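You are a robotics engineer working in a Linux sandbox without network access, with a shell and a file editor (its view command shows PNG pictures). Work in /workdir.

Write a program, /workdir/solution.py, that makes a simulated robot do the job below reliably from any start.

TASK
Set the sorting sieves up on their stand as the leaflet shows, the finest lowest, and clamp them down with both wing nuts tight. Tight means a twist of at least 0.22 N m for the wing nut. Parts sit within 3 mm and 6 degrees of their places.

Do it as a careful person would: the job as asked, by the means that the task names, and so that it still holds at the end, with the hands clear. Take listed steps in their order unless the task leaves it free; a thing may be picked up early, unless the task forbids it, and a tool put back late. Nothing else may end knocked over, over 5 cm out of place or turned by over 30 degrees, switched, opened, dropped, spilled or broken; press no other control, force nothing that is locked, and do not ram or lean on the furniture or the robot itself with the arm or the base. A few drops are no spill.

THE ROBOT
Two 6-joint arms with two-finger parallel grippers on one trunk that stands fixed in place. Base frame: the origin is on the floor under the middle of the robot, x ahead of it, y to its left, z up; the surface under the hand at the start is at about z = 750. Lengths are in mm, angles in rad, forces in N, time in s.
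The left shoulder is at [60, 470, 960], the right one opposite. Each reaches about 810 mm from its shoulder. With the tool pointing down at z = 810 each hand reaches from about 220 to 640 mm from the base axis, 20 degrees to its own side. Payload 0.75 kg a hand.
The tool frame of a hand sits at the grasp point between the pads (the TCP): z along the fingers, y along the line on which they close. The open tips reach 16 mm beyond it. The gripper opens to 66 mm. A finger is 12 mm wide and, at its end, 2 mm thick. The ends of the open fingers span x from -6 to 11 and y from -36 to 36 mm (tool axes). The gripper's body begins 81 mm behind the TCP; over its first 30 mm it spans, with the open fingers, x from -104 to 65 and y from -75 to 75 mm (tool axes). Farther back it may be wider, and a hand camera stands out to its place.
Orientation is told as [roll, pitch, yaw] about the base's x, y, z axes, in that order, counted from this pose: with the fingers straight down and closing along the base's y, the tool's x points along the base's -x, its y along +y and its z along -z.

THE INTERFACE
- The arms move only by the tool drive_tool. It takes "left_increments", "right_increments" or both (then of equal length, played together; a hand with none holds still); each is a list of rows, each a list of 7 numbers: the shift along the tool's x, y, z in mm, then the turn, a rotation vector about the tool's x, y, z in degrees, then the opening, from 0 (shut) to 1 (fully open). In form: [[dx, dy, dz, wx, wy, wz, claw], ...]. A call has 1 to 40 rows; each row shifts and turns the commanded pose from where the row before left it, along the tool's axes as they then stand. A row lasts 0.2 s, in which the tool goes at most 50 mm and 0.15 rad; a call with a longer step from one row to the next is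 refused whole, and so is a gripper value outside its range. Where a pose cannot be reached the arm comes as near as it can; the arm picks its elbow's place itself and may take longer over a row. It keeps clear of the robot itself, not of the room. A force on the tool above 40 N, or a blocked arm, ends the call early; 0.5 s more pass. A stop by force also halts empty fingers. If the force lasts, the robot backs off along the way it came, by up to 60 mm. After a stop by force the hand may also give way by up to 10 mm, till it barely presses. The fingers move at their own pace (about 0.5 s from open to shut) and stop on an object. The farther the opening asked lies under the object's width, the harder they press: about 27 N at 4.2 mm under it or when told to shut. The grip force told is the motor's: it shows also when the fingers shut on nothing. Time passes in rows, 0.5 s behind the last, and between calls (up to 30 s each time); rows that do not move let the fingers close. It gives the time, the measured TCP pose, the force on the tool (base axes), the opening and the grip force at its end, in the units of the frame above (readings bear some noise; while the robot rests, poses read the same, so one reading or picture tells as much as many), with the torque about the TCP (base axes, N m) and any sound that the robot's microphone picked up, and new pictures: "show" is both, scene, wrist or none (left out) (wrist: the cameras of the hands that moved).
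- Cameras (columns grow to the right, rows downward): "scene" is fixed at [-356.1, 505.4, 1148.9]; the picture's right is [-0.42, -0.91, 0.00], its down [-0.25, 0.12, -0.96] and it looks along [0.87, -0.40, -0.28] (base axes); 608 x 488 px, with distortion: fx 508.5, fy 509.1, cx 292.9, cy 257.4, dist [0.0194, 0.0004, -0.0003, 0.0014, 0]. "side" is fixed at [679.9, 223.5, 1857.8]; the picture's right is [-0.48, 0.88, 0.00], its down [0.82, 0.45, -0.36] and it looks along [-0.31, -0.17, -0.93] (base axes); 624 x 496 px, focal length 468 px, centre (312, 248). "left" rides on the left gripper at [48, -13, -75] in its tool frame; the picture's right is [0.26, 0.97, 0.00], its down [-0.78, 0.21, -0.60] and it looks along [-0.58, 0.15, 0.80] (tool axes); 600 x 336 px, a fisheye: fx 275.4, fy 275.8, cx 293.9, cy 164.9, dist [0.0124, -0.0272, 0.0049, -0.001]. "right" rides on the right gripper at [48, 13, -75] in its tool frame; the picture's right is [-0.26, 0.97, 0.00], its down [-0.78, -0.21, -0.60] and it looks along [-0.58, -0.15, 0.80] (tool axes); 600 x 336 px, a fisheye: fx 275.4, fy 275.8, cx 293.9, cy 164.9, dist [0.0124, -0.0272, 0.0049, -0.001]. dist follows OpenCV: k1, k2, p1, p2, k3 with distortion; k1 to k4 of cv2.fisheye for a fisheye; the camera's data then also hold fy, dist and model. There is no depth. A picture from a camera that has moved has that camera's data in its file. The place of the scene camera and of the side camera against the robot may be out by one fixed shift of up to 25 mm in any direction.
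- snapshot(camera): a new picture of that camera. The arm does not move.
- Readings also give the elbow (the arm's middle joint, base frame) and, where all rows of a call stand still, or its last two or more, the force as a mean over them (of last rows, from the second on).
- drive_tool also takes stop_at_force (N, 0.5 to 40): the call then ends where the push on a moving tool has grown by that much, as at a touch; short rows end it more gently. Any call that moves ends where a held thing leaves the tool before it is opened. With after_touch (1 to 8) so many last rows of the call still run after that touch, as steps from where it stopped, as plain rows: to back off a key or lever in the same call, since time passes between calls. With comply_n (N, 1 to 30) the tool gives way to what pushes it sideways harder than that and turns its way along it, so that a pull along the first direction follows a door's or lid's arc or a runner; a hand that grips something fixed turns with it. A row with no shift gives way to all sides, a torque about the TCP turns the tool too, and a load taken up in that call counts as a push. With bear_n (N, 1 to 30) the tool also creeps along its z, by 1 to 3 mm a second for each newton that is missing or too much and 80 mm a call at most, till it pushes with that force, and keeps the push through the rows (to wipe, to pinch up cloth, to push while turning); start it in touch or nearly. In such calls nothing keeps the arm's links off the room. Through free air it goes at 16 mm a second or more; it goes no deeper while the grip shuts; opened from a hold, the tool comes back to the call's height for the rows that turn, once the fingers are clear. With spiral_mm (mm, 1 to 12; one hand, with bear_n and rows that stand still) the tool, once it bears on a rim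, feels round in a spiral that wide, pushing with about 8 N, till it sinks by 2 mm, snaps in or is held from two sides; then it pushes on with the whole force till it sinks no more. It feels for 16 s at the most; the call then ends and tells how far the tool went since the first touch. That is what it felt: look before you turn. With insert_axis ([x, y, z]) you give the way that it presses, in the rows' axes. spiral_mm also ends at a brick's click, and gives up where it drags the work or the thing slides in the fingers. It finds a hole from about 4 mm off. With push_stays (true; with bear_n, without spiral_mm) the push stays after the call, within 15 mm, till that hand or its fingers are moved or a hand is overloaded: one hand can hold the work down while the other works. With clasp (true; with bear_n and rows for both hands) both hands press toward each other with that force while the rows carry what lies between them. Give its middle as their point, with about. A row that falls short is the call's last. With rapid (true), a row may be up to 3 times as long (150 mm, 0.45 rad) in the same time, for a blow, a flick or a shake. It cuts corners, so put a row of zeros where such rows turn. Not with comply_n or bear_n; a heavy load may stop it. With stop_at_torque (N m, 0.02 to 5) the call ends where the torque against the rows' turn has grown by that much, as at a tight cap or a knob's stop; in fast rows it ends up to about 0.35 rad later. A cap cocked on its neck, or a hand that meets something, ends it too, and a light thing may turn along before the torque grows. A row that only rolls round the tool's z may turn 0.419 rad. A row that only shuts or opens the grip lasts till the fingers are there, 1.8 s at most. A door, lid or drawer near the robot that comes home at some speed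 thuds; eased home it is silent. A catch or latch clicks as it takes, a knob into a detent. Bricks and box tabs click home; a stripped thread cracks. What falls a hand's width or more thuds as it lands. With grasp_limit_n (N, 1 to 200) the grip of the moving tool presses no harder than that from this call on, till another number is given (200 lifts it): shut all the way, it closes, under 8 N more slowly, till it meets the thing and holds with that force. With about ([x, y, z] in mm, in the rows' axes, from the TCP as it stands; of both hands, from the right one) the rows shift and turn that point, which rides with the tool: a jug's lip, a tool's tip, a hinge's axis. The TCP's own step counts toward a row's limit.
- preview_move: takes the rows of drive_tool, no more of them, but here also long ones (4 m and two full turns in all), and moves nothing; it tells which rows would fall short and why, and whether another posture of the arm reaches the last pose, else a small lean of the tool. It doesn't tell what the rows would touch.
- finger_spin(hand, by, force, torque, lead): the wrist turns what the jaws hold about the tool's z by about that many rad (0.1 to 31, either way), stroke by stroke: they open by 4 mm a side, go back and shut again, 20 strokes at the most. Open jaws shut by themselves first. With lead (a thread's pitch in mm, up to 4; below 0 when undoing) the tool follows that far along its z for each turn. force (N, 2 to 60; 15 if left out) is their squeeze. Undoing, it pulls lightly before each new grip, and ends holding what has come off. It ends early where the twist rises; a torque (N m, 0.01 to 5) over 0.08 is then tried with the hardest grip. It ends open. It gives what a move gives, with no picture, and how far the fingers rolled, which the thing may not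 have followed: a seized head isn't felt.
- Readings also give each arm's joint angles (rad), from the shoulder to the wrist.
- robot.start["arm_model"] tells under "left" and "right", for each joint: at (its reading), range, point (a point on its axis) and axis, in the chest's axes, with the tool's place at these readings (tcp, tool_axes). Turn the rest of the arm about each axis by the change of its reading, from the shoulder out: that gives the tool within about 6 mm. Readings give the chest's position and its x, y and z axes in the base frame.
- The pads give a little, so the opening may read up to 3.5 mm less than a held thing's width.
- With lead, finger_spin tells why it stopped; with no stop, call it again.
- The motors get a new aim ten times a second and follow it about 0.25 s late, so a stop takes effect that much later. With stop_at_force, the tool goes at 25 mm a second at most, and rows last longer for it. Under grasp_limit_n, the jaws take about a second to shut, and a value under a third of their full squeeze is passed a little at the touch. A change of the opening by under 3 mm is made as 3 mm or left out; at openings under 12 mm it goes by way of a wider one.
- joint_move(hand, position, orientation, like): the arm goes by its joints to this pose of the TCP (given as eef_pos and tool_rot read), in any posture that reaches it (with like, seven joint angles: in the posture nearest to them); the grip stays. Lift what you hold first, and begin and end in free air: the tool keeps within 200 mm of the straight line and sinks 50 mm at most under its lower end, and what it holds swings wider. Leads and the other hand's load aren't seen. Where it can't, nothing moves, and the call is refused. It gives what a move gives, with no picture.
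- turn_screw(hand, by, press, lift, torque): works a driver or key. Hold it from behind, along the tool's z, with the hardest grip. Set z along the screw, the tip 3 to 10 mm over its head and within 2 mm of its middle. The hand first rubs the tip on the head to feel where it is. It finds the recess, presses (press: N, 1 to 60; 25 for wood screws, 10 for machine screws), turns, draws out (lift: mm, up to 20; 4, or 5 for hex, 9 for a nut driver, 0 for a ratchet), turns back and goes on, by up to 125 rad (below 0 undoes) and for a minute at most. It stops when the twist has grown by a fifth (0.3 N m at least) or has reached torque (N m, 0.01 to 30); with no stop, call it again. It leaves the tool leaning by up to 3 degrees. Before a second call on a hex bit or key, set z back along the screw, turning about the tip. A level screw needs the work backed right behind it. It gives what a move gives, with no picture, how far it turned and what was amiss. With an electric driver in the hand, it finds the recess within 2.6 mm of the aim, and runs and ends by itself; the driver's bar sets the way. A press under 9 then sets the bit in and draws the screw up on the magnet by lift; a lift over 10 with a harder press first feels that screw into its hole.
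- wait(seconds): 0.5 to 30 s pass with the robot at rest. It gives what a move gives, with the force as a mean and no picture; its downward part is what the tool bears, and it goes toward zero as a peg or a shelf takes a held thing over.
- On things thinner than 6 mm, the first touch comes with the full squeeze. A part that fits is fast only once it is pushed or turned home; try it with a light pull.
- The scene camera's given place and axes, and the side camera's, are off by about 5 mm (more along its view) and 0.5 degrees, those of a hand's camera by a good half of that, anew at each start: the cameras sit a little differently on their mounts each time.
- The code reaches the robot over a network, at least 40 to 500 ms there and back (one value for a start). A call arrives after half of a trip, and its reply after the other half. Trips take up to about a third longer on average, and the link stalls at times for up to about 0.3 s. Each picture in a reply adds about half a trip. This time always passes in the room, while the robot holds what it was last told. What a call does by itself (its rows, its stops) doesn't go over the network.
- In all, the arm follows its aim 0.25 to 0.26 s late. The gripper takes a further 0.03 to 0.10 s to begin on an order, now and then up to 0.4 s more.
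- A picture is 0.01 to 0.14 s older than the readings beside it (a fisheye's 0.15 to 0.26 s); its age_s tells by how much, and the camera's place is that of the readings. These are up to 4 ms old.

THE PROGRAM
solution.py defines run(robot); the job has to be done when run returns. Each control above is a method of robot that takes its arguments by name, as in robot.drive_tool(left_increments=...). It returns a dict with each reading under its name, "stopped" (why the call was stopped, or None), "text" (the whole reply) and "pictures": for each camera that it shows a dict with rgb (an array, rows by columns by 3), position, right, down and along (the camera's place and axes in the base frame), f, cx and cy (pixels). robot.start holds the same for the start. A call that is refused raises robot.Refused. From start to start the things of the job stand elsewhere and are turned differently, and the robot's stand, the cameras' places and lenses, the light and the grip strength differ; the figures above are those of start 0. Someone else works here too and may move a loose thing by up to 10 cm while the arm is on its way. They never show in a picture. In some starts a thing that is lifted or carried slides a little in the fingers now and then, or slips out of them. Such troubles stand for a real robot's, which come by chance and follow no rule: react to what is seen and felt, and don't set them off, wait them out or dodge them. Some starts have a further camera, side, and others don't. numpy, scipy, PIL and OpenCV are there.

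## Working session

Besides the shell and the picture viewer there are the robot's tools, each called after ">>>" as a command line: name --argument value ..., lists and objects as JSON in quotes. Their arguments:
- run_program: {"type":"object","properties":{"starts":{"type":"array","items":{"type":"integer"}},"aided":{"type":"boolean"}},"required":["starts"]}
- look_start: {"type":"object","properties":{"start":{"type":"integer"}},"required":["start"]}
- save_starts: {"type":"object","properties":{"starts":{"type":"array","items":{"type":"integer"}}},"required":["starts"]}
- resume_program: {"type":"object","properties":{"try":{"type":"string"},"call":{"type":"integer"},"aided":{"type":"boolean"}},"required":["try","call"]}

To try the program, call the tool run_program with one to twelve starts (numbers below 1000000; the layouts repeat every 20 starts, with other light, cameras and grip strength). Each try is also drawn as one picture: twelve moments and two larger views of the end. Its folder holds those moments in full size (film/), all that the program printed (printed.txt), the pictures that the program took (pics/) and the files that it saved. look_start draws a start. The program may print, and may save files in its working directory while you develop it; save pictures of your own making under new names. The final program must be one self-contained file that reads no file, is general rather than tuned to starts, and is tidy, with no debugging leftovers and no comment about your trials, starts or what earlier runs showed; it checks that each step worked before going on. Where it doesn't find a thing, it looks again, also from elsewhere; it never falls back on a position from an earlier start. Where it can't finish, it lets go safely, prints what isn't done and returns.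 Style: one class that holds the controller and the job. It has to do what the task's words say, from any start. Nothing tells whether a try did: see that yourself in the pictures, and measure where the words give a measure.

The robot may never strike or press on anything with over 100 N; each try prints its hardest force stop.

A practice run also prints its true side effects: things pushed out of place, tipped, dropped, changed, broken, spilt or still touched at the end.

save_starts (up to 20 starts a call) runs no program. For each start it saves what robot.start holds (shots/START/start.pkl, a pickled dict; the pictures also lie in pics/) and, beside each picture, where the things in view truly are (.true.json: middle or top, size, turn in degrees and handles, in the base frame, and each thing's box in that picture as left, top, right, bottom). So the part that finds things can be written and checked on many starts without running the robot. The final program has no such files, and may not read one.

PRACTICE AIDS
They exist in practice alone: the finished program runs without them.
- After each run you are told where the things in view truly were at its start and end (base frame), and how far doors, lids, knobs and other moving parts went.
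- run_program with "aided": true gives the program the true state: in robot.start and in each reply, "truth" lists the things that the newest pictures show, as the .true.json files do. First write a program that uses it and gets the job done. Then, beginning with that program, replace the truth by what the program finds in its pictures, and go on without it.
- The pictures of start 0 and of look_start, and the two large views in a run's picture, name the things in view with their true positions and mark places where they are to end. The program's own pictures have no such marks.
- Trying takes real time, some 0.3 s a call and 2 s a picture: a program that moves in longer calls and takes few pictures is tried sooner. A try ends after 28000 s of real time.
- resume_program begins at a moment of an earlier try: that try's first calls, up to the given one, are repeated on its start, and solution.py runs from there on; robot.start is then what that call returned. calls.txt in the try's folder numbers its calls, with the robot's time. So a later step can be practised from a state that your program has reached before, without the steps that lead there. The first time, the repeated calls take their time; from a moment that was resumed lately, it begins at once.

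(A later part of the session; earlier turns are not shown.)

```bash
cd /workdir; f=runs/039_start219/printed.txt; head -1 $f | cut -c1-700; grep -E "^(STEP|Setback|RESULT|TURN)|WINGS|  roll|stopped" $f | awk '/STEP screw/{n++} n==2' | tail -48 | cut -c1-150; grep RESULT $f
```

```text
  STACK [('catch ', [475.0, -21.0, 789.0], 0, [771.0, 806.0]), ('fine s', [476.0, -21.0, 817.0], 0, [799.0, 834.0]), ('medium', [477.0, -21.0, 844.0], 0, [827.0, 862.0]), ('coarse', [476.0, -21.0, 872.0], 0, [855.0, 890.0]), ('sieve ', [476.0, -20.0, 898.0], 0, [883.0, 913.0]), ('clamp ', [476.0, -19.0, 899.0], 1, [893.0, 905.0]), ('wing n', [475.0, -78.0, 919.0], 0, [910.0, 928.0]), ('wing n', [475.0, 38.0, 919.0], 0, [910.0, 928.0]), ('sieve ', [475.0, -20.0, 838.0], 0, [759.0, 917.0])]
  WINGS pushed 150 went 148 total 3.95 0.87/113 yaw 19 [([474, -77, 915], 19, 0, [906, 925])] off [-0.5  0.1] dq [-0.   -0.03]
  roll 2.80 2.80 M 0.15 w 21.6 g 0.2 [-0.9  2.3 13.6]  [-71]
  WINGS pushed 86 went 91 total 4.20 0.81/112 yaw 107 [([474, -77, 915], -73, 0, [906, 924])] off [-0.5 -0.7] dq [-0.   -0.02]
  roll 2.29 2.30 M 0.14 w 21.8 g 0.7 [ 0.3 -0.7 14.1]  [139]
  WINGS pushed 150 went 149 total 4.62 0.75/107 yaw 138 [([474, -77, 915], 138, 0, [905, 924])] off [-0.7 -0.3] dq [-0.   -0.01]
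  roll 1.84 1.84 M 0.13 w 21.8 g 0.5 [ 1.3 -0.8 15.5]  [-14]
  WINGS pushed 150 went 154 total 5.05 0.83/109 yaw 164 [([474, -77, 914], -16, 0, [905, 923])] off [-0.5 -0.2] dq [-0.01 -0.  ]
  roll 1.30 1.31 M 0.16 w 21.8 g 1.5 [-0.3  0.5 14.5]  [-162]
  WINGS pushed 150 went 148 total 5.46 0.86/112 yaw 17 [([474, -77, 914], -164, 0, [904, 923])] off [-0.5  0.2] dq [-0.01 -0.  ]
  roll 0.08 0.07 M 0.13 w 21.8 g 0.3 [ 0.3 -1.1 12. ]  [85]
  WINGS pushed 105 went 112 total 5.77 0.82/112 yaw 84 [([474, -77, 913], 84, 0, [904, 923])] off [-0.7 -1.2] dq [-0.01  0.  ]
  roll -0.20 -0.20 M 0.14 w 17.4 g 0.1 [-0.9  1.2 14. ]  [84]
  roll -0.10 -0.10 M 0.09 w 17.4 g 0.1 [-0.   1.2 14.2]  [83]
  roll -0.00 -0.00 M 0.10 w 17.6 g 0.0 [ 0.1  0.  14.2]  [81]
  roll 0.10 0.10 M 0.11 w 17.6 g 1.1 [ 0.4 -0.8 14.4]  [77]
  roll 0.30 0.31 M 0.12 w 17.6 g 0.9 [-0.7 -1.8 14.3]  [68]
  roll 0.50 0.51 M 0.12 w 17.6 g 0.4 [-1.8 -3.3 13.8]  [58]
  roll 0.70 0.70 M 0.08 w 17.6 g 0.3 [-2.6 -4.9 13.8]  [52]
  roll 0.90 0.90 M 0.11 w 17.8 g 1.3 [-2.7 -4.7 13.9]  [45]
  roll 1.10 1.10 M 0.13 w 18.1 g 3.0 [-3.3 -4.6 14.5]  [36]
  roll 1.30 1.30 M 0.08 w 17.7 g 0.6 [-2.7 -5.6 16.2]  [31]
  roll 1.50 1.50 M 0.09 w 17.4 g 0.2 [-1.7 -7.8 17. ]  [31]
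  roll 1.70 1.70 M 0.08 w 17.4 g 0.0 [-1.3 -9.3 18.4]  [31]
  roll 1.30 1.32 M -0.10 w 27.3 g 0.1 [-2.  -6.9 19.3]  [31]
  WINGS pushed 98 went 55 total 5.92 0.83/82 yaw 29 [([474, -77, 913], 30, 0, [904, 923])] off [-0.6  0.1] dq [ 0. -0.]
  roll 0.90 0.90 M 0.09 w 17.2 g 0.0 [-1.   0.1 15.3]  [30]
  roll 1.00 1.00 M 0.16 w 17.6 g 1.7 [-1.6 -1.3 15.4]  [29]
  roll 1.10 1.10 M 0.15 w 17.7 g 1.7 [-1.7 -1.2 15.8]  [25]
  roll 1.20 1.20 M 0.19 w 17.7 g 1.0 [-1.8 -1.2 15.8]  [19]
  roll 1.40 1.40 M 0.16 w 17.8 g 2.1 [-2.3 -1.1 16.2]  [8]
  roll 1.60 1.60 M 0.22 w 17.8 g 2.1 [-2.7 -0.8 16.1]  [-3]
  roll 1.80 1.80 M 0.22 w 17.6 g 0.3 [-3.7 -0.4 16.2]  [-12]
  roll 2.00 2.00 M 0.18 w 17.2 g 0.2 [-5.3 -1.1 16.1]  [-18]
  roll 2.20 2.20 M 0.21 w 17.6 g 1.0 [-5.8 -3.1 14.7]  [-18]
  roll 2.40 2.40 M 0.21 w 17.8 g 1.5 [-6.8 -4.6 14.3]  [-18]
  roll 2.00 2.01 M -0.09 w 27.8 g 0.0 [-10.6   0.6  14.7]  [-18]
  WINGS pushed 74 went 48 total 6.05 0.72/91 yaw 161 [([474, -77, 913], -18, 0, [904, 922])] off [-0.6 -0. ] dq [0.01 0.01]
  roll -1.35 -1.35 M 0.14 w 17.8 g 0.4 [-1.2  1.3 13. ]  [-18]
  roll -1.25 -1.26 M 0.23 w 18.4 g 2.2 [-1.4  1.6 13.2]  [-21]
  roll -1.15 -1.16 M 0.27 w 18.9 g 4.8 [-1.5  1.8 13.5]  [-26]
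  roll -1.05 -1.06 M 0.31 w 19.2 g 4.8 [-1.5  2.1 13.6]  [-31]
  roll -0.95 -0.95 M 0.36 w 19.3 g 6.0 [-1.8  2.2 13.6]  [-36]
  roll -0.85 -0.85 M 0.36 w 19.8 g 7.3 [-2.   2.7 14. ]  [-40]
  roll -0.75 -0.76 M 0.43 w 19.9 g 7.7 [-1.7  2.9 14.2]  [-45]
  roll -0.65 -0.66 M 0.49 w 20.1 g 7.5 [-1.7  3.  14.4]  [-50]
  roll -0.62 -0.63 M 0.50 w 20.1 g 8.3 [-1.5  3.2 14.3]  [-52]
  roll -1.02 -1.01 M -0.10 w 27.1 g 0.0 [-3.4  2.6 13.8]  [-52]
  WINGS pushed 30 went 33 total 6.15 0.73/111 yaw 128 [([474, -77, 913], -52, 0, [904, 922])] off [-0.7  0.3] dq [ 0. -0.]
RESULT [(-1, np.float64(0.3799517396225215), np.float64(6.1482256344217445)), (1, np.float64(0.4566098240923436), np.float64(6.035711482431282))]
```

```bash
cd /workdir && cat src/*.py > solution.py && cmp solution.py tmp/solution_038.py && wc -l solution.py && ls runs | tail -30 && cat src/k_clamp.py
```

```text
1975 solution.py
036_start107
036_start108
036_start109
036_start110
036_start111
037_start102
037_start103
037_start106
037_start112
037_start113
037_start114
037_start115
037_start116
037_start117
037_start118
037_start119
037_start122
038_start212
038_start213
038_start214
038_start215
038_start216
038_start217
038_start218
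038_start219
038_start221
038_start224
038_start226
038_start228
039_start219

    # ------------------------------------------------------------ turning the nuts

    def place_nut(self, nut, yaw):
        """Note a nut's pose on its rod from how far it has been turned."""
        nut.T = upright(carry(self.stand.T, (0, nut.side * ROD_OFFSET, nut.height - PITCH * nut.turned / math.tau)), yaw)

    def turning_posture(self, nut):
        """The hand that stands most upright over a nut with its elbow well bent, and its joint readings there."""
        for lean, hand in itertools.product(np.arange(4, 40) * DEG, HANDS):
            R = hand_axes(heading(nut.T[:3, 3] - SHOULDER[hand]), lean)
            q = self.joints_for(hand, pose(R, carry(nut.T, PINS_OUT * Z) - R @ PINS))
            if q[2] > max(0.7, 1.3 - 1.5 * lean) and joint_room(q) > 0.03:
                return hand, q
        raise Setback('no hand reaches the wing nut')

    def brace(self, hand, sweep):
        """Set the shut fingers on the stand's plate, clear of the room that the other hand sweeps."""
        corners = [(-36, 44 * side, PLATE_HEIGHT + 6) for side in (-1, 1)]
        hold = self.easiest_hold(hand, corners, FINGERTIP, 0, np.vstack([self.room_extent(), sweep]))
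        self.reach_for(hand, hold, 0)
        self.glide(hand, shifted(self.stand.T @ hold, -7 * Z), 15, learn=False)
        self.press(hand)

    def press(self, hand):
        q = self.arms[hand].q
        step = jacobian(hand, q, carry(self.tool(hand), FINGERTIP))[2] * -BRACE_FORCE / JOINT_STIFFNESS
        self.follow(hand, list(np.linspace(q, q + step, 7)[1:]), learn=False)

    def work_nut(self, hand, path, learn=False, **options):
        """Move the hand that turns a nut; tells whether it got there. A stop ends the other hand's push."""
        stopped = self.follow(hand, path, learn, harmless=('torque grew', 'left the tool'), **options)
        if stopped:
            self.press(OTHER[hand])
        return not stopped

    def with_pins_at(self, hand, q, point, joints=(1, 3, 4)):
        """The posture q, changed in these joints alone so that the point lies between the fingers."""
        q, joints = q.copy(), list(joints)
        for _ in range(2):
            here = carry(self.tool(hand, q), PINS)
            q[joints] += np.linalg.lstsq(jacobian(hand, q, here)[:3, joints], point - here, rcond=None)[0]
        return q

    def pins_off(self, hand, nut):
        """How far the fingers' middle is from a nut's axis, and how high over its foot."""
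        off = carry(self.tool(hand), PINS) - nut.T[:3, 3]
        return norm(off[:2]), off[2]

    def pins_to(self, hand, nut, heights, learn=False):
        """Move the fingers along a nut's axis."""
        q = self.arms[hand].q
        self.work_nut(hand, [self.with_pins_at(hand, q, carry(nut.T, height * Z)) for height in heights], learn)

    def torque(self, hand):
        return -self.arms[hand].moment @ self.tool(hand)[:3, 2]

    def roll(self, hand, nut, to, limit):
        """Roll the hand about the line midway between its fingers; tells whether it got there."""
        arm, point = self.arms[hand], carry(self.tool(hand), PINS)
        path = [self.with_pins_at(hand, np.r_[arm.q[:5], angle], point, (3, 4))
                for angle in np.linspace(arm.q[5], to, 2 + int(abs(to - arm.q[5]) / 0.14))[1:]]
        free = self.work_nut(hand, path, stop_at_torque=limit)
        nut.pushed = max(nut.pushed, arm.q[5] - nut.entered_at - FREE_PLAY)
        return free

    def hover(self, hand, nut):
        """Hold the fingers over both sides of the wings, with room to roll on."""
        arm, wings = self.arms[hand], compass(heading(nut.T[:3, 0]) - nut.pushed)
        angle = min(np.arange(-2.7, 0.45, 0.03), key=lambda a: abs(self.tool(hand, np.r_[arm.q[:5], a])[:3, 1] @ wings))
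        if abs(angle - arm.q[5]) > 0.2:
            self.play(hand, [arm.aim @ upright((0, 0, 0), (angle - arm.q[5]) * share) for share in (0.5, 1)])
        if (np.abs(arm.q - nut.posture)[[0, 2]] > (0.018, 0.05)).any():
            q = self.with_pins_at(hand, np.r_[nut.posture[:5], arm.q[5]], carry(nut.T, (PINS_OUT + 2) * Z))
            self.work_nut(hand, list(np.linspace(arm.q, q, 4)[1:]), learn=True)
        for _ in range(2):
            aside, height = self.pins_off(hand, nut)
            if aside > 1.6 or abs(height - PINS_OUT) > 6:
                self.pins_to(hand, nut, [PINS_OUT - 3] * 2, learn=True)

    def see_wings(self, hand, nut):
        """Look just where a nut is, and how far it has followed the hand."""
        self.hover(hand, nut)
        view, expected, poses = self.look(hand, drift=1.5), heading(nut.T[:3, 0]) - nut.pushed, []
        nut.turned += nut.pushed
        slip, nut.pushed = min(45 * DEG, nut.pushed / 2), 0.0
        for yaw in np.arange(0, 180, 9) * DEG:
            self.place_nut(nut, yaw)
            poses.append(nut.T)
        best = best_fit(nut, poses, [view], self.things, 4, 6)
        self.place_nut(nut, expected)
        if belief(best) < 0.4:
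            raise Setback('the wing nut is not to be seen on its rod')
        nut.turned += wrap(expected - heading(best.T[:3, 0]) + slip, math.pi) - slip
        nut.T = upright(best.T[:3, 3], heading(best.T[:3, 0]))

    def enter(self, hand, nut):
        """Lower the fingers on both sides of a nut's hub."""
        for _ in range(5):
            self.hover(hand, nut)
            for heights in ([11, 6, 2.5, 0, 0], [0, 0], [0, 0], [0, 0]):
                self.pins_to(hand, nut, PINS_IN + np.array(heights))
                aside, height = self.pins_off(hand, nut)
                if aside < 2.5 and -3.5 < height - PINS_IN < 2.5:
                    nut.entered_at = self.arms[hand].q[5]
                    return
                if aside > 4:
                    break
            self.leave(hand, nut)
        raise Setback('the fingers do not get down beside the wing nut')

    def leave(self, hand, nut):
        self.arms[hand].claw = RUNNING_OPENING / FULL_OPENING
        for extra in (0, 2, 4, 6):
            height = self.pins_off(hand, nut)[1]
            if height < PINS_OUT - 6:
                self.pins_to(hand, nut, np.linspace(height + 4, PINS_OUT + extra, 4))
        self.see_wings(hand, nut)

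    def attend_to(self, nut):
        """Bring one hand over a nut and hold the stand down with the other; gives the first."""
        self.clear_hands()
        self.place_nut(nut, heading(nut.T[:3, 0]))
        hand, q = self.turning_posture(nut)
        nut.posture, self.arms[hand].claw = q, 1.0
        self.travel(hand, shifted(self.tool(hand, q), 10 * Z))
        self.check_stand(self.look(hand, drift=2))
        self.fingers(hand, RUNNING_OPENING, grasp_limit_n=200)
        self.brace(OTHER[hand], np.vstack([self.arm_extent(hand, np.r_[q[:5], a]) for a in np.arange(-2.8, 2.9, 0.4)]))
        self.see_wings(hand, nut)
        return hand

    def run_down(self, hand, nut):
        """Turn a nut down its rod, stroke by stroke, till it is about to bear on the yoke."""
        for _ in range(30):
            left = SNUG_TURNS * math.tau - nut.turned
            if left < 0.4:
                return
            self.enter(hand, nut)
            free = self.roll(hand, nut, min(nut.entered_at + FREE_PLAY + min(left, LONGEST_STROKE), LAST_ROLL), 0.3)
            nut.drags += [self.torque(hand)] * free
            self.leave(hand, nut)
            if not free and left < math.tau:
                return
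        raise Setback('the wing nut does not run down its rod')

    def tighten(self, hand, nut):
        """Turn a nut on in small steps till two readings in a row show that it is tight."""
        arm, drag, step = self.arms[hand], np.median(nut.drags), 0.05 if nut.twist > TIGHT else 0.1
        for _ in range(10):
            self.enter(hand, nut)
            self.fingers(hand, TIGHTENING_OPENING)
            angle, torques = nut.entered_at + FREE_PLAY - 0.2, [0.0]
            end = min(angle + LONGEST_STROKE, LAST_ROLL)
            while (angle < end and min(torques[-2:]) < TIGHT and self.pins_off(hand, nut)[0] < 8
                   and self.roll(hand, nut, angle, 1.0)):
                torques.append(self.torque(hand) - drag)
                angle += 0.03 if torques[-1] > TIGHT else 2 * step if len(torques) > 4 and max(torques[-2:]) < 0.12 else step
            self.fingers(hand, RUNNING_OPENING + 5)
            self.roll(hand, nut, arm.q[5] - 0.4, 1.0)
            self.leave(hand, nut)
            nut.twist = min(torques[-2:])
            if nut.twist > TIGHT:
                return
        raise Setback('the wing nut does not come tight')

    def screw(self, nut, tight):
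        hand = self.attend_to(nut)
        self.run_down(hand, nut)
        if tight:
            self.tighten(hand, nut)
```

```bash
cd /workdir && cat src/m_run.py && cat src/e_plan.py && cat dev/res.py && cat dev/build.sh
```

```text
    # ------------------------------------------------------------ the job

    def persist(self, step, *details):
        """Do a step; after a setback, look everything over and do it again."""
        for attempt in range(9):
            try:
                if attempt and step != self.first_survey:
                    self.clear_hands()
                    self.survey()
                return step(*details)
            except Setback as setback:
                print(f'Setback: {setback}.')
        raise Setback('the same step keeps failing')

    def assemble(self):
        self.persist(self.first_survey)
        while self.loose:
            if self.loose[0].kind == 'nut':
                self.persist(self.survey)
            self.persist(self.install, self.loose[0])
            self.loose.pop(0)

    def clamp(self):
        """Run one nut down, tighten the other against it, then tighten and try both in turn."""
        first, second = self.nuts.values()
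        self.persist(self.draw_stand_near)
        for nut, tight in ((second, False), (first, True), (second, True), (first, True)):
            self.persist(self.screw, nut, tight)

    def stand_back(self):
        self.clear_hands()
        for hand in HANDS:
            self.travel(hand, REST[hand])

    def work(self):
        undone = []
        try:
            self.assemble()
            self.clamp()
        except Setback:
            undone += [f'the {part.name} is not on the stand' for part in self.loose] + ['the clamp is not tight']
        for step, failure in ((self.put_stand_back, 'the stand is not back in its place'), (self.stand_back, 'the hands are not clear')):
            try:
                self.persist(step)
            except Setback:
                undone.append(failure)
        if undone:
            print(f'Not done: {", ".join(undone)}.')
        else:
            twists = ' and '.join(f'{nut.twist:.2f} N m after {nut.turned / math.tau:.1f} turns' for nut in self.nuts.values())
            print(f'Done: the sieves are stacked, and the wing nuts hold {twists}.')


def run(robot):
    SieveJob(robot).work()
# ---------------------------------------------------------------- planning

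OPENING = {'sieve': 26.0, 'lid': 40.0, 'yoke': 54.0, 'nut': 42.0}
ROUND = ('sieve', 'lid')
APPROACH, FULL_PACE = 45.0, 44.0
# A nut is turned with the fingers part open: set down beside its hub, each one pushes a wing round.
PINS, PINS_IN, PINS_OUT = np.array([3.3, 0.0, 11.0]), 14.0, 34.0
RUNNING_OPENING, TIGHTENING_OPENING = 22.5, 17.5
FREE_PLAY, LAST_ROLL = 51 * DEG, 2.8
LONGEST_STROKE = 150 * DEG  # under half a turn, so that the wings show how far the nut went
SNUG_TURNS = 5.75  # just short of the yoke, which one nut alone would only tip
TIGHT, BRACE_FORCE = 0.34, 18.0  # N m on top of a free nut's torque, and N
EASY_REACH = 580.0  # from a shoulder to a nut over which the hand stands nearly upright
PAD_MIDDLE, ROD_OPENING = np.array([3.0, 0.0, 7.0]), 22.0
WORK_AREA, BETWEEN_HANDS = np.array([[450.0, 0.0, BOARD_TOP], [370.0, 0.0, BOARD_TOP]])
FIRST_LOOK = {hand: pose(hand_axes(0.26 * side, -0.14, 0.0), (290, 150 * side, 1050)) for hand, side in SIDE.items()}
# From where the left hand looks the board over: its place on the board's axes, then yaw, lean and heading in degrees.
SURVEY = [(-90, 170, 206, 65, 22, -60), (-100, 180, 206, -60, 15, -45), (-170, 300, 201, -75, 0, 0),
          (-50, 240, 201, 0, 30, -135), (-200, 150, 261, -15, 20, -45)]
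REST = {hand: pose(hand_axes(-0.5 * side), (320, 330 * side, 1000)) for hand, side in SIDE.items()}


def tips_at(point, R):
    return pose(R, np.asarray(point, float) - R @ FINGERTIP)


def is_lying(T):
    return T[2, 2] < 0.8


def lying_grasps(T):
    """Grasps of a lying nut, by its wing tips or else its hub's ends, the fingers' corners on the ground."""
    def corner_at(point, R):
        return tips_at(point - 4.5 * math.tanh(3 * R[:, 0] @ down) * R[:, 0], R)

    down, ground = -T[2, :3], lowest(NUT, T)
    across = unit(down * [0, 1, 1])
    low_tip = WING_TIP * [1.12 * np.sign(down[0]), 1, 1]
    past_tips = WING_TIP[2] * Z + min(5.0, 0.5 + carry(T, low_tip)[2] - ground) * across
    under_hub = 6 * Z + (carry(T, 6 * Z)[2] - ground) * down
    for lean, flip in itertools.product(np.arange(-180, 180, 7.5) * DEG, (0, math.pi)):
        R = hand_axes(90 * DEG, lean) @ turn(flip * Z)
        if R[:, 2] @ across > 0.65:
            for share, dislike in ((0.5, 0), (0.75, 2), (1.0, 6))[:3 if abs(down[0]) > 0.15 else 1]:
                levelled = pose(turn(share * np.cross(across, down)), low_tip) @ shifted(corner_at(past_tips, R), -low_tip)
                yield levelled, dislike + (R[:, 0] @ down) ** 2, 34.0
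        for skew in np.arange(-60, 61, 15) * DEG if abs(lean) < 50 * DEG else ():
            R = T[:3, :3].T @ hand_axes(heading(T[:3, 2]) + 90 * DEG + flip + skew, lean)
            yield corner_at(under_hub, R), 1 + 20 * down[2] ** 2 + lean ** 2 + 8 * skew ** 2, 14.3


def grasps(part):
    """Tool poses, in a part's own frame, that hold it, with how little each is liked and the width held."""
    if part.kind == 'nut' and is_lying(part.T):
        yield from lying_grasps(part.T)
        return
    for lean in np.arange(-50, 51, 10) * DEG:
        R = hand_axes(90 * DEG if part.kind in ('yoke', 'nut') else 0.0, lean)
        if part.kind == 'sieve':
            for side in (-1, 1):
                point = (9 * math.sin(lean), side * (SIEVE_RADIUS - 1.5), SIEVE_HEIGHT - 15 * math.cos(lean))
                yield tips_at(point, R), lean ** 2, 2.5
        elif part.kind == 'lid':
            yield tips_at(20 * Z + 4 * R[:, 2], R), lean ** 2, 2 * KNOB_RADIUS
        elif part.kind == 'yoke' and is_lying(part.T):
            for T in turned_about(pose(turn(np.sign(part.T[2, 0]) * 90 * DEG * Y), YOKE_HEIGHT / 2 * Z), 2):
                yield T @ tips_at(4 * Z, R), lean ** 2, YOKE_HEIGHT
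        elif part.kind == 'yoke':
            for along in (-45, -30, 0, 30, 45):
                yield tips_at((0, along, 1.5 + 5 * abs(math.sin(lean))), R), lean ** 2 + (along / 50) ** 2, 2 * YOKE_HALF[0]
        else:
            yield tips_at(WING_TIP[2] * Z + 6 * R[:, 2], R), lean ** 2, 34.0
            yield pose(turn(90 * DEG * Z)) @ tips_at(6.5 * Z + 4 * R[:, 2], R), 8 + lean ** 2, 2 * HUB_RADIUS


def turned_about(T, count=24):
    """T turned about its own z in so many even steps."""
    return [T @ upright((0, 0, 0), 2 * math.pi * k / count) for k in range(count)]


def alike(part):
    """The poses that a part may as well be taken to have."""
    return turned_about(part.T, 24 if part.kind in ROUND else 1 if is_lying(part.T) else 2)


def parking_poses(part, spot, R):
    """Poses in which a part touches the board at a spot, tilted as by R and turned every way."""
    return [resting(part.pieces, turn(yaw * Z) @ R, spot, BOARD_TOP) for yaw in np.arange(0, 360, 20) * DEG]


def backed_off(T, distance=APPROACH):
    """The tool pose from which T is approached: back along the fingers and up."""
    return shifted(T, distance * unit(Z - T[:3, 2]))


def within_reach(hand, T):
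    return norm(T[:3, 3] - WRIST_TO_TCP * T[:3, 2] - SHOULDER[hand]) < UPPER_ARM + FOREARM + 25


def strain(q):
    """How awkward a posture is: without end outside the joints' ranges, great near their ends."""
    if joint_room(q) < 0:
        return math.inf
    return float(np.exp(-np.minimum(q - JOINT_LOW, JOINT_HIGH - q) / [0.1, 0.1, 0.35, 0.2, 0.2, 0.1]).sum())


def stride(a, b):
    """The length of a move between two postures, in mm of the hand's way or their like in turning."""
    return norm((b - a) * [500, 500, 400, 280, 280, 280])


def stopovers(hand, q):
    """The posture q, and others that have the hand higher or nearer to the robot."""
    T = tool_pose(hand, q)
    inward = compass(heading(SHOULDER[hand] - T[:3, 3]))
    shifts = itertools.product((0, 50, 110, 175), (0, 50, 100), (0, 90))
    others = [joints_at(hand, shifted(T, up * Z - back * X + near * inward)) for up, back, near in shifts][1:]
    return [q] + [other for other in others if joint_room(other) > 0]


def paced(postures, free):
    """One posture for each row along a way through these; the arm strays with its speed, so it slows down near things."""
    steps = np.vstack([np.linspace(a, b, 1 + int(stride(a, b) / 15), endpoint=False)
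                       for a, b in zip(postures, postures[1:])] + postures[-1:])
    marks = np.cumsum([0] + [1e-6 + stride(a, b) * FULL_PACE / np.clip(1.2 * free((a + b) / 2), 10, FULL_PACE)
                             for a, b in zip(steps, steps[1:])])
    at = eased(marks[-1], FULL_PACE) * marks[-1]
    return list(np.stack([np.interp(at, marks, joint) for joint in steps.T], 1))


def doubt_at_rest(thing, shift):
    """The covariance of a resting thing's pose."""
    doubt = spread((shift, shift, 0.3), (0.005, 0.005, 1e-4 if thing.kind in ROUND else 0.08))
    if thing.kind == 'nut':
        return doubt + spread(0, (0, 0, 0.1), thing.T[:3, :3])
    return doubt + doubt_in_hand(thing, 1.0) if norm(thing.T[:2, 2]) > 0.03 else doubt


def doubt_in_hand(part, shift):
    return spread(shift, np.array([1, 1, 0.01 if part.kind in ROUND else 1]) * shift / 35, part.T[:3, :3])


def standing_proud(part, seat):
    """How far the highest point of a part's foot stands over its seat."""
    radius = max(norm(corner[:2]) for corner in part.pieces[0].corners)
    return part.T[2, 3] - seat[2, 3] + min(radius, SIEVE_RADIUS) * norm(part.T[:2, 2])


class Resumed(FullJob):
    def stack(s):
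        print('  STACK',[(t['name'][:6],t['centre'],t['tilt'],t['foot_top_z']) for t in s.robot.truth if any(w in t['name'] for w in ('pan','fine','medium','coarse','lid','yoke','wing','stand'))])
    def see_wings(s,hand,nut):
        super().see_wings(hand,nut); s.stack()
    def work(s):
        s.stack()
        for hand in HANDS: s.take_over(hand)
        for hand in HANDS: s.glide(hand, shifted(s.tool(hand), 50*Z-40*X))
        for part in s.loose[:6]: s.stand.pieces=s.stand.pieces+[moved(piece,pose(p=part.height*Z)) for piece in part.pieces]
        nuts,s.loose=s.loose[6:],[]
        start=sorted(s.true('wing nut'),key=lambda t:t[0][1])
        s.persist(s.first_survey)
        for side,nut,t in zip((-1,1),nuts,start):
            nut.side,nut.turned,nut.pushed,nut.twist,nut.drags=side,0.,0.,0.,[0.1]
            s.place_nut(nut,t[1]*DEG); s.nuts[side]=nut; s.things.append(nut)
        s.clamp(); s.stand_back(); print('RESULT',[(n.side,n.twist,n.turned/math.tau) for n in nuts])
def run(robot):
    try: j=Resumed(Counted(robot,415)); j.work(); print('END',j.robot.n,j.reply['t'])
    except Exception: traceback.print_exc(file=sys.stdout); j.checkpoint('crash')
    print(' '*3000)
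#!/bin/bash
# build.sh EXPERIMENT : dev build
cd /workdir
( echo "import os; os.environ['OMP_NUM_THREADS']=os.environ['OPENBLAS_NUM_THREADS']='1'"; cat src/*.py dev/tools.py dev/harness.py "$@" ) > solution.py; python3 -m py_compile solution.py
```

```bash
cd /workdir && ls dev && cat dev/full.py && cat dev/harness.py | head -120 && ls runs/038_start219 && sed -n 640,700p runs/038_start219/calls.txt | cut -c1-200
```

```text
__pycache__
ba.py
ba2.py
ba3.py
base.py
brief.py
build.sh
cam.py
dry.sh
e1.py
e10.py
e11.py
e12.py
e13.py
e14.py
e15.py
e16.py
e17.py
e18.py
e19.py
e2.py
e3.py
e4.py
e5.py
e6.py
e7.py
e8.py
e9.py
ed.py
fake.py
fit0.py
full.py
harness.py
lib.py
mont.py
multi.py
pins.py
res.py
sb.py
show.py
strokes.py
tools.py
tries.py
turn.py
class FullJob(DevJob):
    def read(s, reply):
        super().read(reply)
        for h,a in s.arms.items(): a.force=np.array(reply[h+'_ft_force'])
    def locate(s, view, *a, **k):
        T0=s.camera(view.hand,view.q); v=SieveJob.locate(s,view,*a,**k); who=sys._getframe(1).f_code.co_name
        if who=='look': who=sys._getframe(2).f_code.co_name; s.keep(v,who); print(f'   look#{s.nview} c{s.robot.n} t{s.reply["t"]:.0f} {view.hand} {who} {v.fit.share:.2f}/{v.fit.count}',(gap(T0,v.T)*MM).round(1))
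        return v
    look=SieveJob.look
    def take_stock(s, views):
        try: super().take_stock(views)
        finally:
            for v in views: s.keep(v,'survey')
            print(f'STOCK #{s.nview-9}-{s.nview} c{s.robot.n} t{s.reply["t"]:.0f}',' '.join(f'{v.fit.share:.2f}/{v.fit.count}' for v in views),'board',s.board.T[:2,3].round(1),s.true('board'))
            for p in s.things[1:]:
                if p.kind!='spot': print('   ',p.name,p.T[:3,3].round(1),tilt_of(p.T),'%.2f/%d'%agreement([(v,p) for v in views],s.things),s.near_true(p))
            print('    spots',[x[:2].round() for x in s.spots[:4]],s.true('wing nut'))
    def persist(s, step, *d):
        s.checkpoint(str(s.robot.n)); print('STEP',step.__name__,[getattr(x,'name',x) for x in d],f't{s.reply["t"]:.0f}')
        def wrapped(*d):
            try: return step(*d)
            except Setback: print('  at',[f.name for f in traceback.extract_tb(sys.exc_info()[2])][1:],f'c{s.robot.n} t{s.reply["t"]:.0f}'); s.checkpoint(f'{s.robot.n}_fail'); raise
        return super().persist(step if step==s.first_survey else wrapped,*d)
    def accept(s, part, *a):
        super().accept(part,*a); print('ACCEPT',part.name,s.stack_offset,s.near_true(part))
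    def set_down(s, hand, T):
        p=s.arms[hand].held; super().set_down(hand,T); print('SETDOWN',p.name,s.near_true(p))
    def turning_posture(s, nut):
        h,q=super().turning_posture(nut); print('TURN',nut.side,h,'lean',180-tilt_of(s.tool(h,q)),'q2 %.2f'%q[2]); return h,q
    def place_stand(s, T):
        super().place_stand(T); print('  STAND',sys._getframe(1).f_code.co_name,(s.stand.T-s.board.T)[:2,3].round(1),round(heading(s.stand.T[:3,0])/DEG,1),[t[:3] for t in s.true('stand')+s.true('board')],[a.force.round() for a in s.arms.values()])
    def see_wings(s, hand, nut):
        t0,p=nut.turned,nut.pushed; super().see_wings(hand,nut)
        print(f'  WINGS pushed {p/DEG:.0f} went {(nut.turned-t0)/DEG:.0f} total {nut.turned/math.tau:.2f}','%.2f/%d'%agreement([(s.arms[hand].view,nut)],s.things),'yaw',round(heading(nut.T[:3,0])/DEG),s.near_true(nut),'off',(carry(inverse(s.stand.T),nut.T[:3,3])[:2]-[0,58*nut.side]).round(1),'dq',(s.arms[hand].q-nut.posture)[[0,2]].round(3))
    def pins_to(s, hand, nut, heights, **k):
        super().pins_to(hand,nut,heights,**k); print('  pins',round(heights[-1]),(carry(s.tool(hand),PINS)-nut.T[:3,3]).round(1),s.arms[hand].force.round())
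    def roll(s, hand, nut, to, limit):
        r=super().roll(hand,nut,to,limit); a=s.arms[hand]
        print(f'  roll {to:.2f} {a.q[5]:.2f} M {s.torque(hand):.2f} w {a.opening} g {s.reply[hand+"_grasp_force"]}',(carry(s.tool(hand),PINS)-nut.T[:3,3]).round(1),'' if r else 'STOP',[t[1] for t in s.near_true(nut)]); return r
    def press(s, hand):
        super().press(hand); s.tell(hand,'  press')
    def play(s, *a, **k):
        r=super().play(*a,**k)
        if r: print('  stopped:',r)
        return r
def run(robot):
    try: j=FullJob(Counted(robot)); j.work(); print('END',j.robot.n,j.reply['t'])
    except Exception: traceback.print_exc(file=sys.stdout); j.checkpoint('crash')
    print(' '*3000)
class Counted:
    def __init__(s, robot, n=0):
        s._r=robot; s.n=n; s.start=robot.start; s.Refused=robot.Refused; s.truth=robot.start.get('truth'); s.last=robot.start
    def __getattr__(s, k):
        f=getattr(s._r,k)
        def g(**kw):
            s.n+=1; r=f(**kw); s.last=r
            if r.get('truth'): s.truth=r['truth']
            for l in r.get('text','').split('\n'):
                if any(w in l.lower() for w in ('thud','crack','click','sound','heard')): print('   SOUND c%d'%s.n,l[:120])
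            return r
        return g
class DevMixin:
    nview=0
    def keep(s, view, tag=''):
        s.nview+=1; import os; os.makedirs('v',exist_ok=True)
        v=Record(**vars(view)); v.rgb=np.clip(view.rgb,0,255).astype(np.uint8)
        pickle.dump(dict(view=v,things=s.things,arms={h:Record(**{k:x for k,x in vars(a).items() if k!='view'}) for h,a in s.arms.items()},truth=s.robot.truth,tools={h:s.tool(h) for h in HANDS},tag=tag,call=s.robot.n),open(f'v/{s.nview:03d}.pkl','wb'))
    def look(s, hand, *a, **k):
        T0=s.camera(hand); v=super().look(hand,*a,**k); s.keep(v,sys._getframe(1).f_code.co_name)
        print(f'   look#{s.nview} c{s.robot.n} t{s.reply["t"]:.0f} {hand} {sys._getframe(1).f_code.co_name} {v.fit.share:.2f}/{v.fit.count}',(gap(T0,v.T)*MM).round(1))
        return v
    def follow(s, hand, path, *a, **k):
        arm=s.arms[hand]; q0,aim0,t0=arm.q,joints_at(hand,arm.aim),s.reply['t']; r=super().follow(hand,path,*a,**k)
        pickle.dump(dict(hand=hand,q0=q0,aim0=aim0,path=np.array(path),q=arm.q,aim=joints_at(hand,arm.aim),stopped=r,who=sys._getframe(1).f_code.co_name,learn=k.get('learn',True),force=arm.force,moment=arm.moment,t=s.reply['t'],t0=t0,held=arm.held and arm.held.name,call=s.robot.n),open('follow.pkl','ab'))
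        return r
    def checkpoint(s, name):
        d={k:v for k,v in vars(s).items() if k!='robot'}; pickle.dump((s.robot.n,d),open(f'ck_{name}.pkl','wb')); print('CHECKPOINT',name,s.robot.n)
    def restore(s, path):
        s.robot.n,d=pickle.load(open(path,'rb')); vars(s).update(d)
    def near_true(s,p): return sorted(s.true(p.name),key=lambda t:norm(t[0]-p.T[:3,3]))[:1]
    def refit(s, thing, *a, **k):
        T0=thing.T; f=super().refit(thing,*a,**k); print('  refit',sys._getframe(1).f_code.co_name,(gap(T0,thing.T)*MM).round(1),f'{f.share:.2f}/{f.count}',thing.T[:3,3].round(1),tilt_of(thing.T),s.near_true(thing)); return f
    def confirm(s, hand, part, doubt):
        T0=part.T; super().confirm(hand,part,doubt); print('  confirm',(gap(T0,part.T)*MM).round(1),'%.2f/%d'%agreement([(s.arms[hand].view,part)],s.things),s.near_true(part))
    def steer(s, hand, grip, T, heights, **k):
        r=super().steer(hand,grip,T,heights,**k); print('  steer',round(heights[-1],1),(gap(T,s.tool(hand)@grip)*MM).round(1),s.arms[hand].force.round()); return r
    def fingers(s, hand, *a, **k):
        super().fingers(hand,*a,**k); print('  fingers',a,s.arms[hand].opening,s.reply[hand+'_grasp_force'])
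    def pick(s, part, move):
        print('PICK',part.name,move.hand,'eff %.2f'%move.effort,'lean',180-tilt_of(move.start@move.grasp),180-tilt_of(move.goal@move.grasp),'to',move.goal[:3,3].round(),tilt_of(move.goal)); super().pick(part,move); print('  picked',s.near_true(part))
    def find_nut(s, nut, *a):
        f=super().find_nut(nut,*a); print('  NUT %.2f/%d'%agreement([(v,nut) for v in a[1]],s.things),carry(nut.T,NUT_MIDDLE).round(1),round(heading(nut.T[:3,0])/DEG),nut.T[2,:3],s.near_true(nut)); return f
    def true(s, name):
        return [([round(c) for c in t['centre']],round(t['yaw']),t['tilt'],[round(c) for c in t['foot_top_z']]) for t in s.robot.truth or [] if name in t['name']]
    def tell(s, hand, tag=''):
        a=s.arms[hand]; print(tag,f't{s.reply["t"]:.0f}','tip',carry(s.tool(hand),FINGERTIP),'F',a.force.round(1),'M',a.moment,'w',a.opening,s.reply[hand+'_grasp_force'],'e',((a.q-joints_at(hand,a.aim))*1e3).round(),s.reply['stopped'] or '')
class DevJob(DevMixin, SieveJob): pass
calls.txt
film
film.png
pics
printed.txt
solution.py
640 1267.1 s drive_tool
641 1267.2 s snapshot
642 1269.8 s drive_tool
643 1277.2 s drive_tool
644 1278.6 s drive_tool
645 1281.2 s drive_tool
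646 1282.2 s drive_tool
647 1282.3 s snapshot
648 1285.0 s drive_tool
649 1292.0 s drive_tool
650 1293.5 s drive_tool
651 1294.9 s drive_tool
652 1295.9 s drive_tool
653 1296.0 s snapshot
654 1299.2 s drive_tool
655 1300.2 s drive_tool
656 1301.8 s drive_tool
657 1309.2 s drive_tool
658 1311.1 s drive_tool
659 1312.0 s joint_move
660 1312.7 s joint_move
661 1314.5 s drive_tool
662 1316.0 s drive_tool
663 1317.0 s drive_tool
664 1317.0 s snapshot
665 1319.6 s drive_tool
666 1320.6 s drive_tool
667 1323.2 s drive_tool
668 1324.0 s joint_move
669 1324.8 s joint_move
670 1326.6 s drive_tool
671 1328.0 s drive_tool
672 1329.5 s drive_tool
673 1330.4 s drive_tool
674 1331.4 s drive_tool
675 1331.5 s snapshot
676 1334.1 s drive_tool
677 1334.9 s drive_tool
678 1336.5 s drive_tool
679 1337.3 s drive_tool
680 1338.8 s drive_tool
681 1339.8 s drive_tool
682 1340.8 s drive_tool
683 1341.8 s drive_tool
684 1343.0 s drive_tool
685 1344.4 s drive_tool
686 1345.4 s drive_tool
687 1346.4 s drive_tool
688 1346.5 s snapshot
689 1348.4 s drive_tool
690 1349.2 s drive_tool
691 1350.8 s drive_tool
692 1355.9 s drive_tool
693 1363.0 s drive_tool
694 1363.1 s snapshot
695 1364.9 s drive_tool
696 1370.3 s drive_tool
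697 1370.4 s snapshot
698 1372.2 s drive_tool
699 1374.0 s drive_tool
700 1375.0 s drive_tool
```

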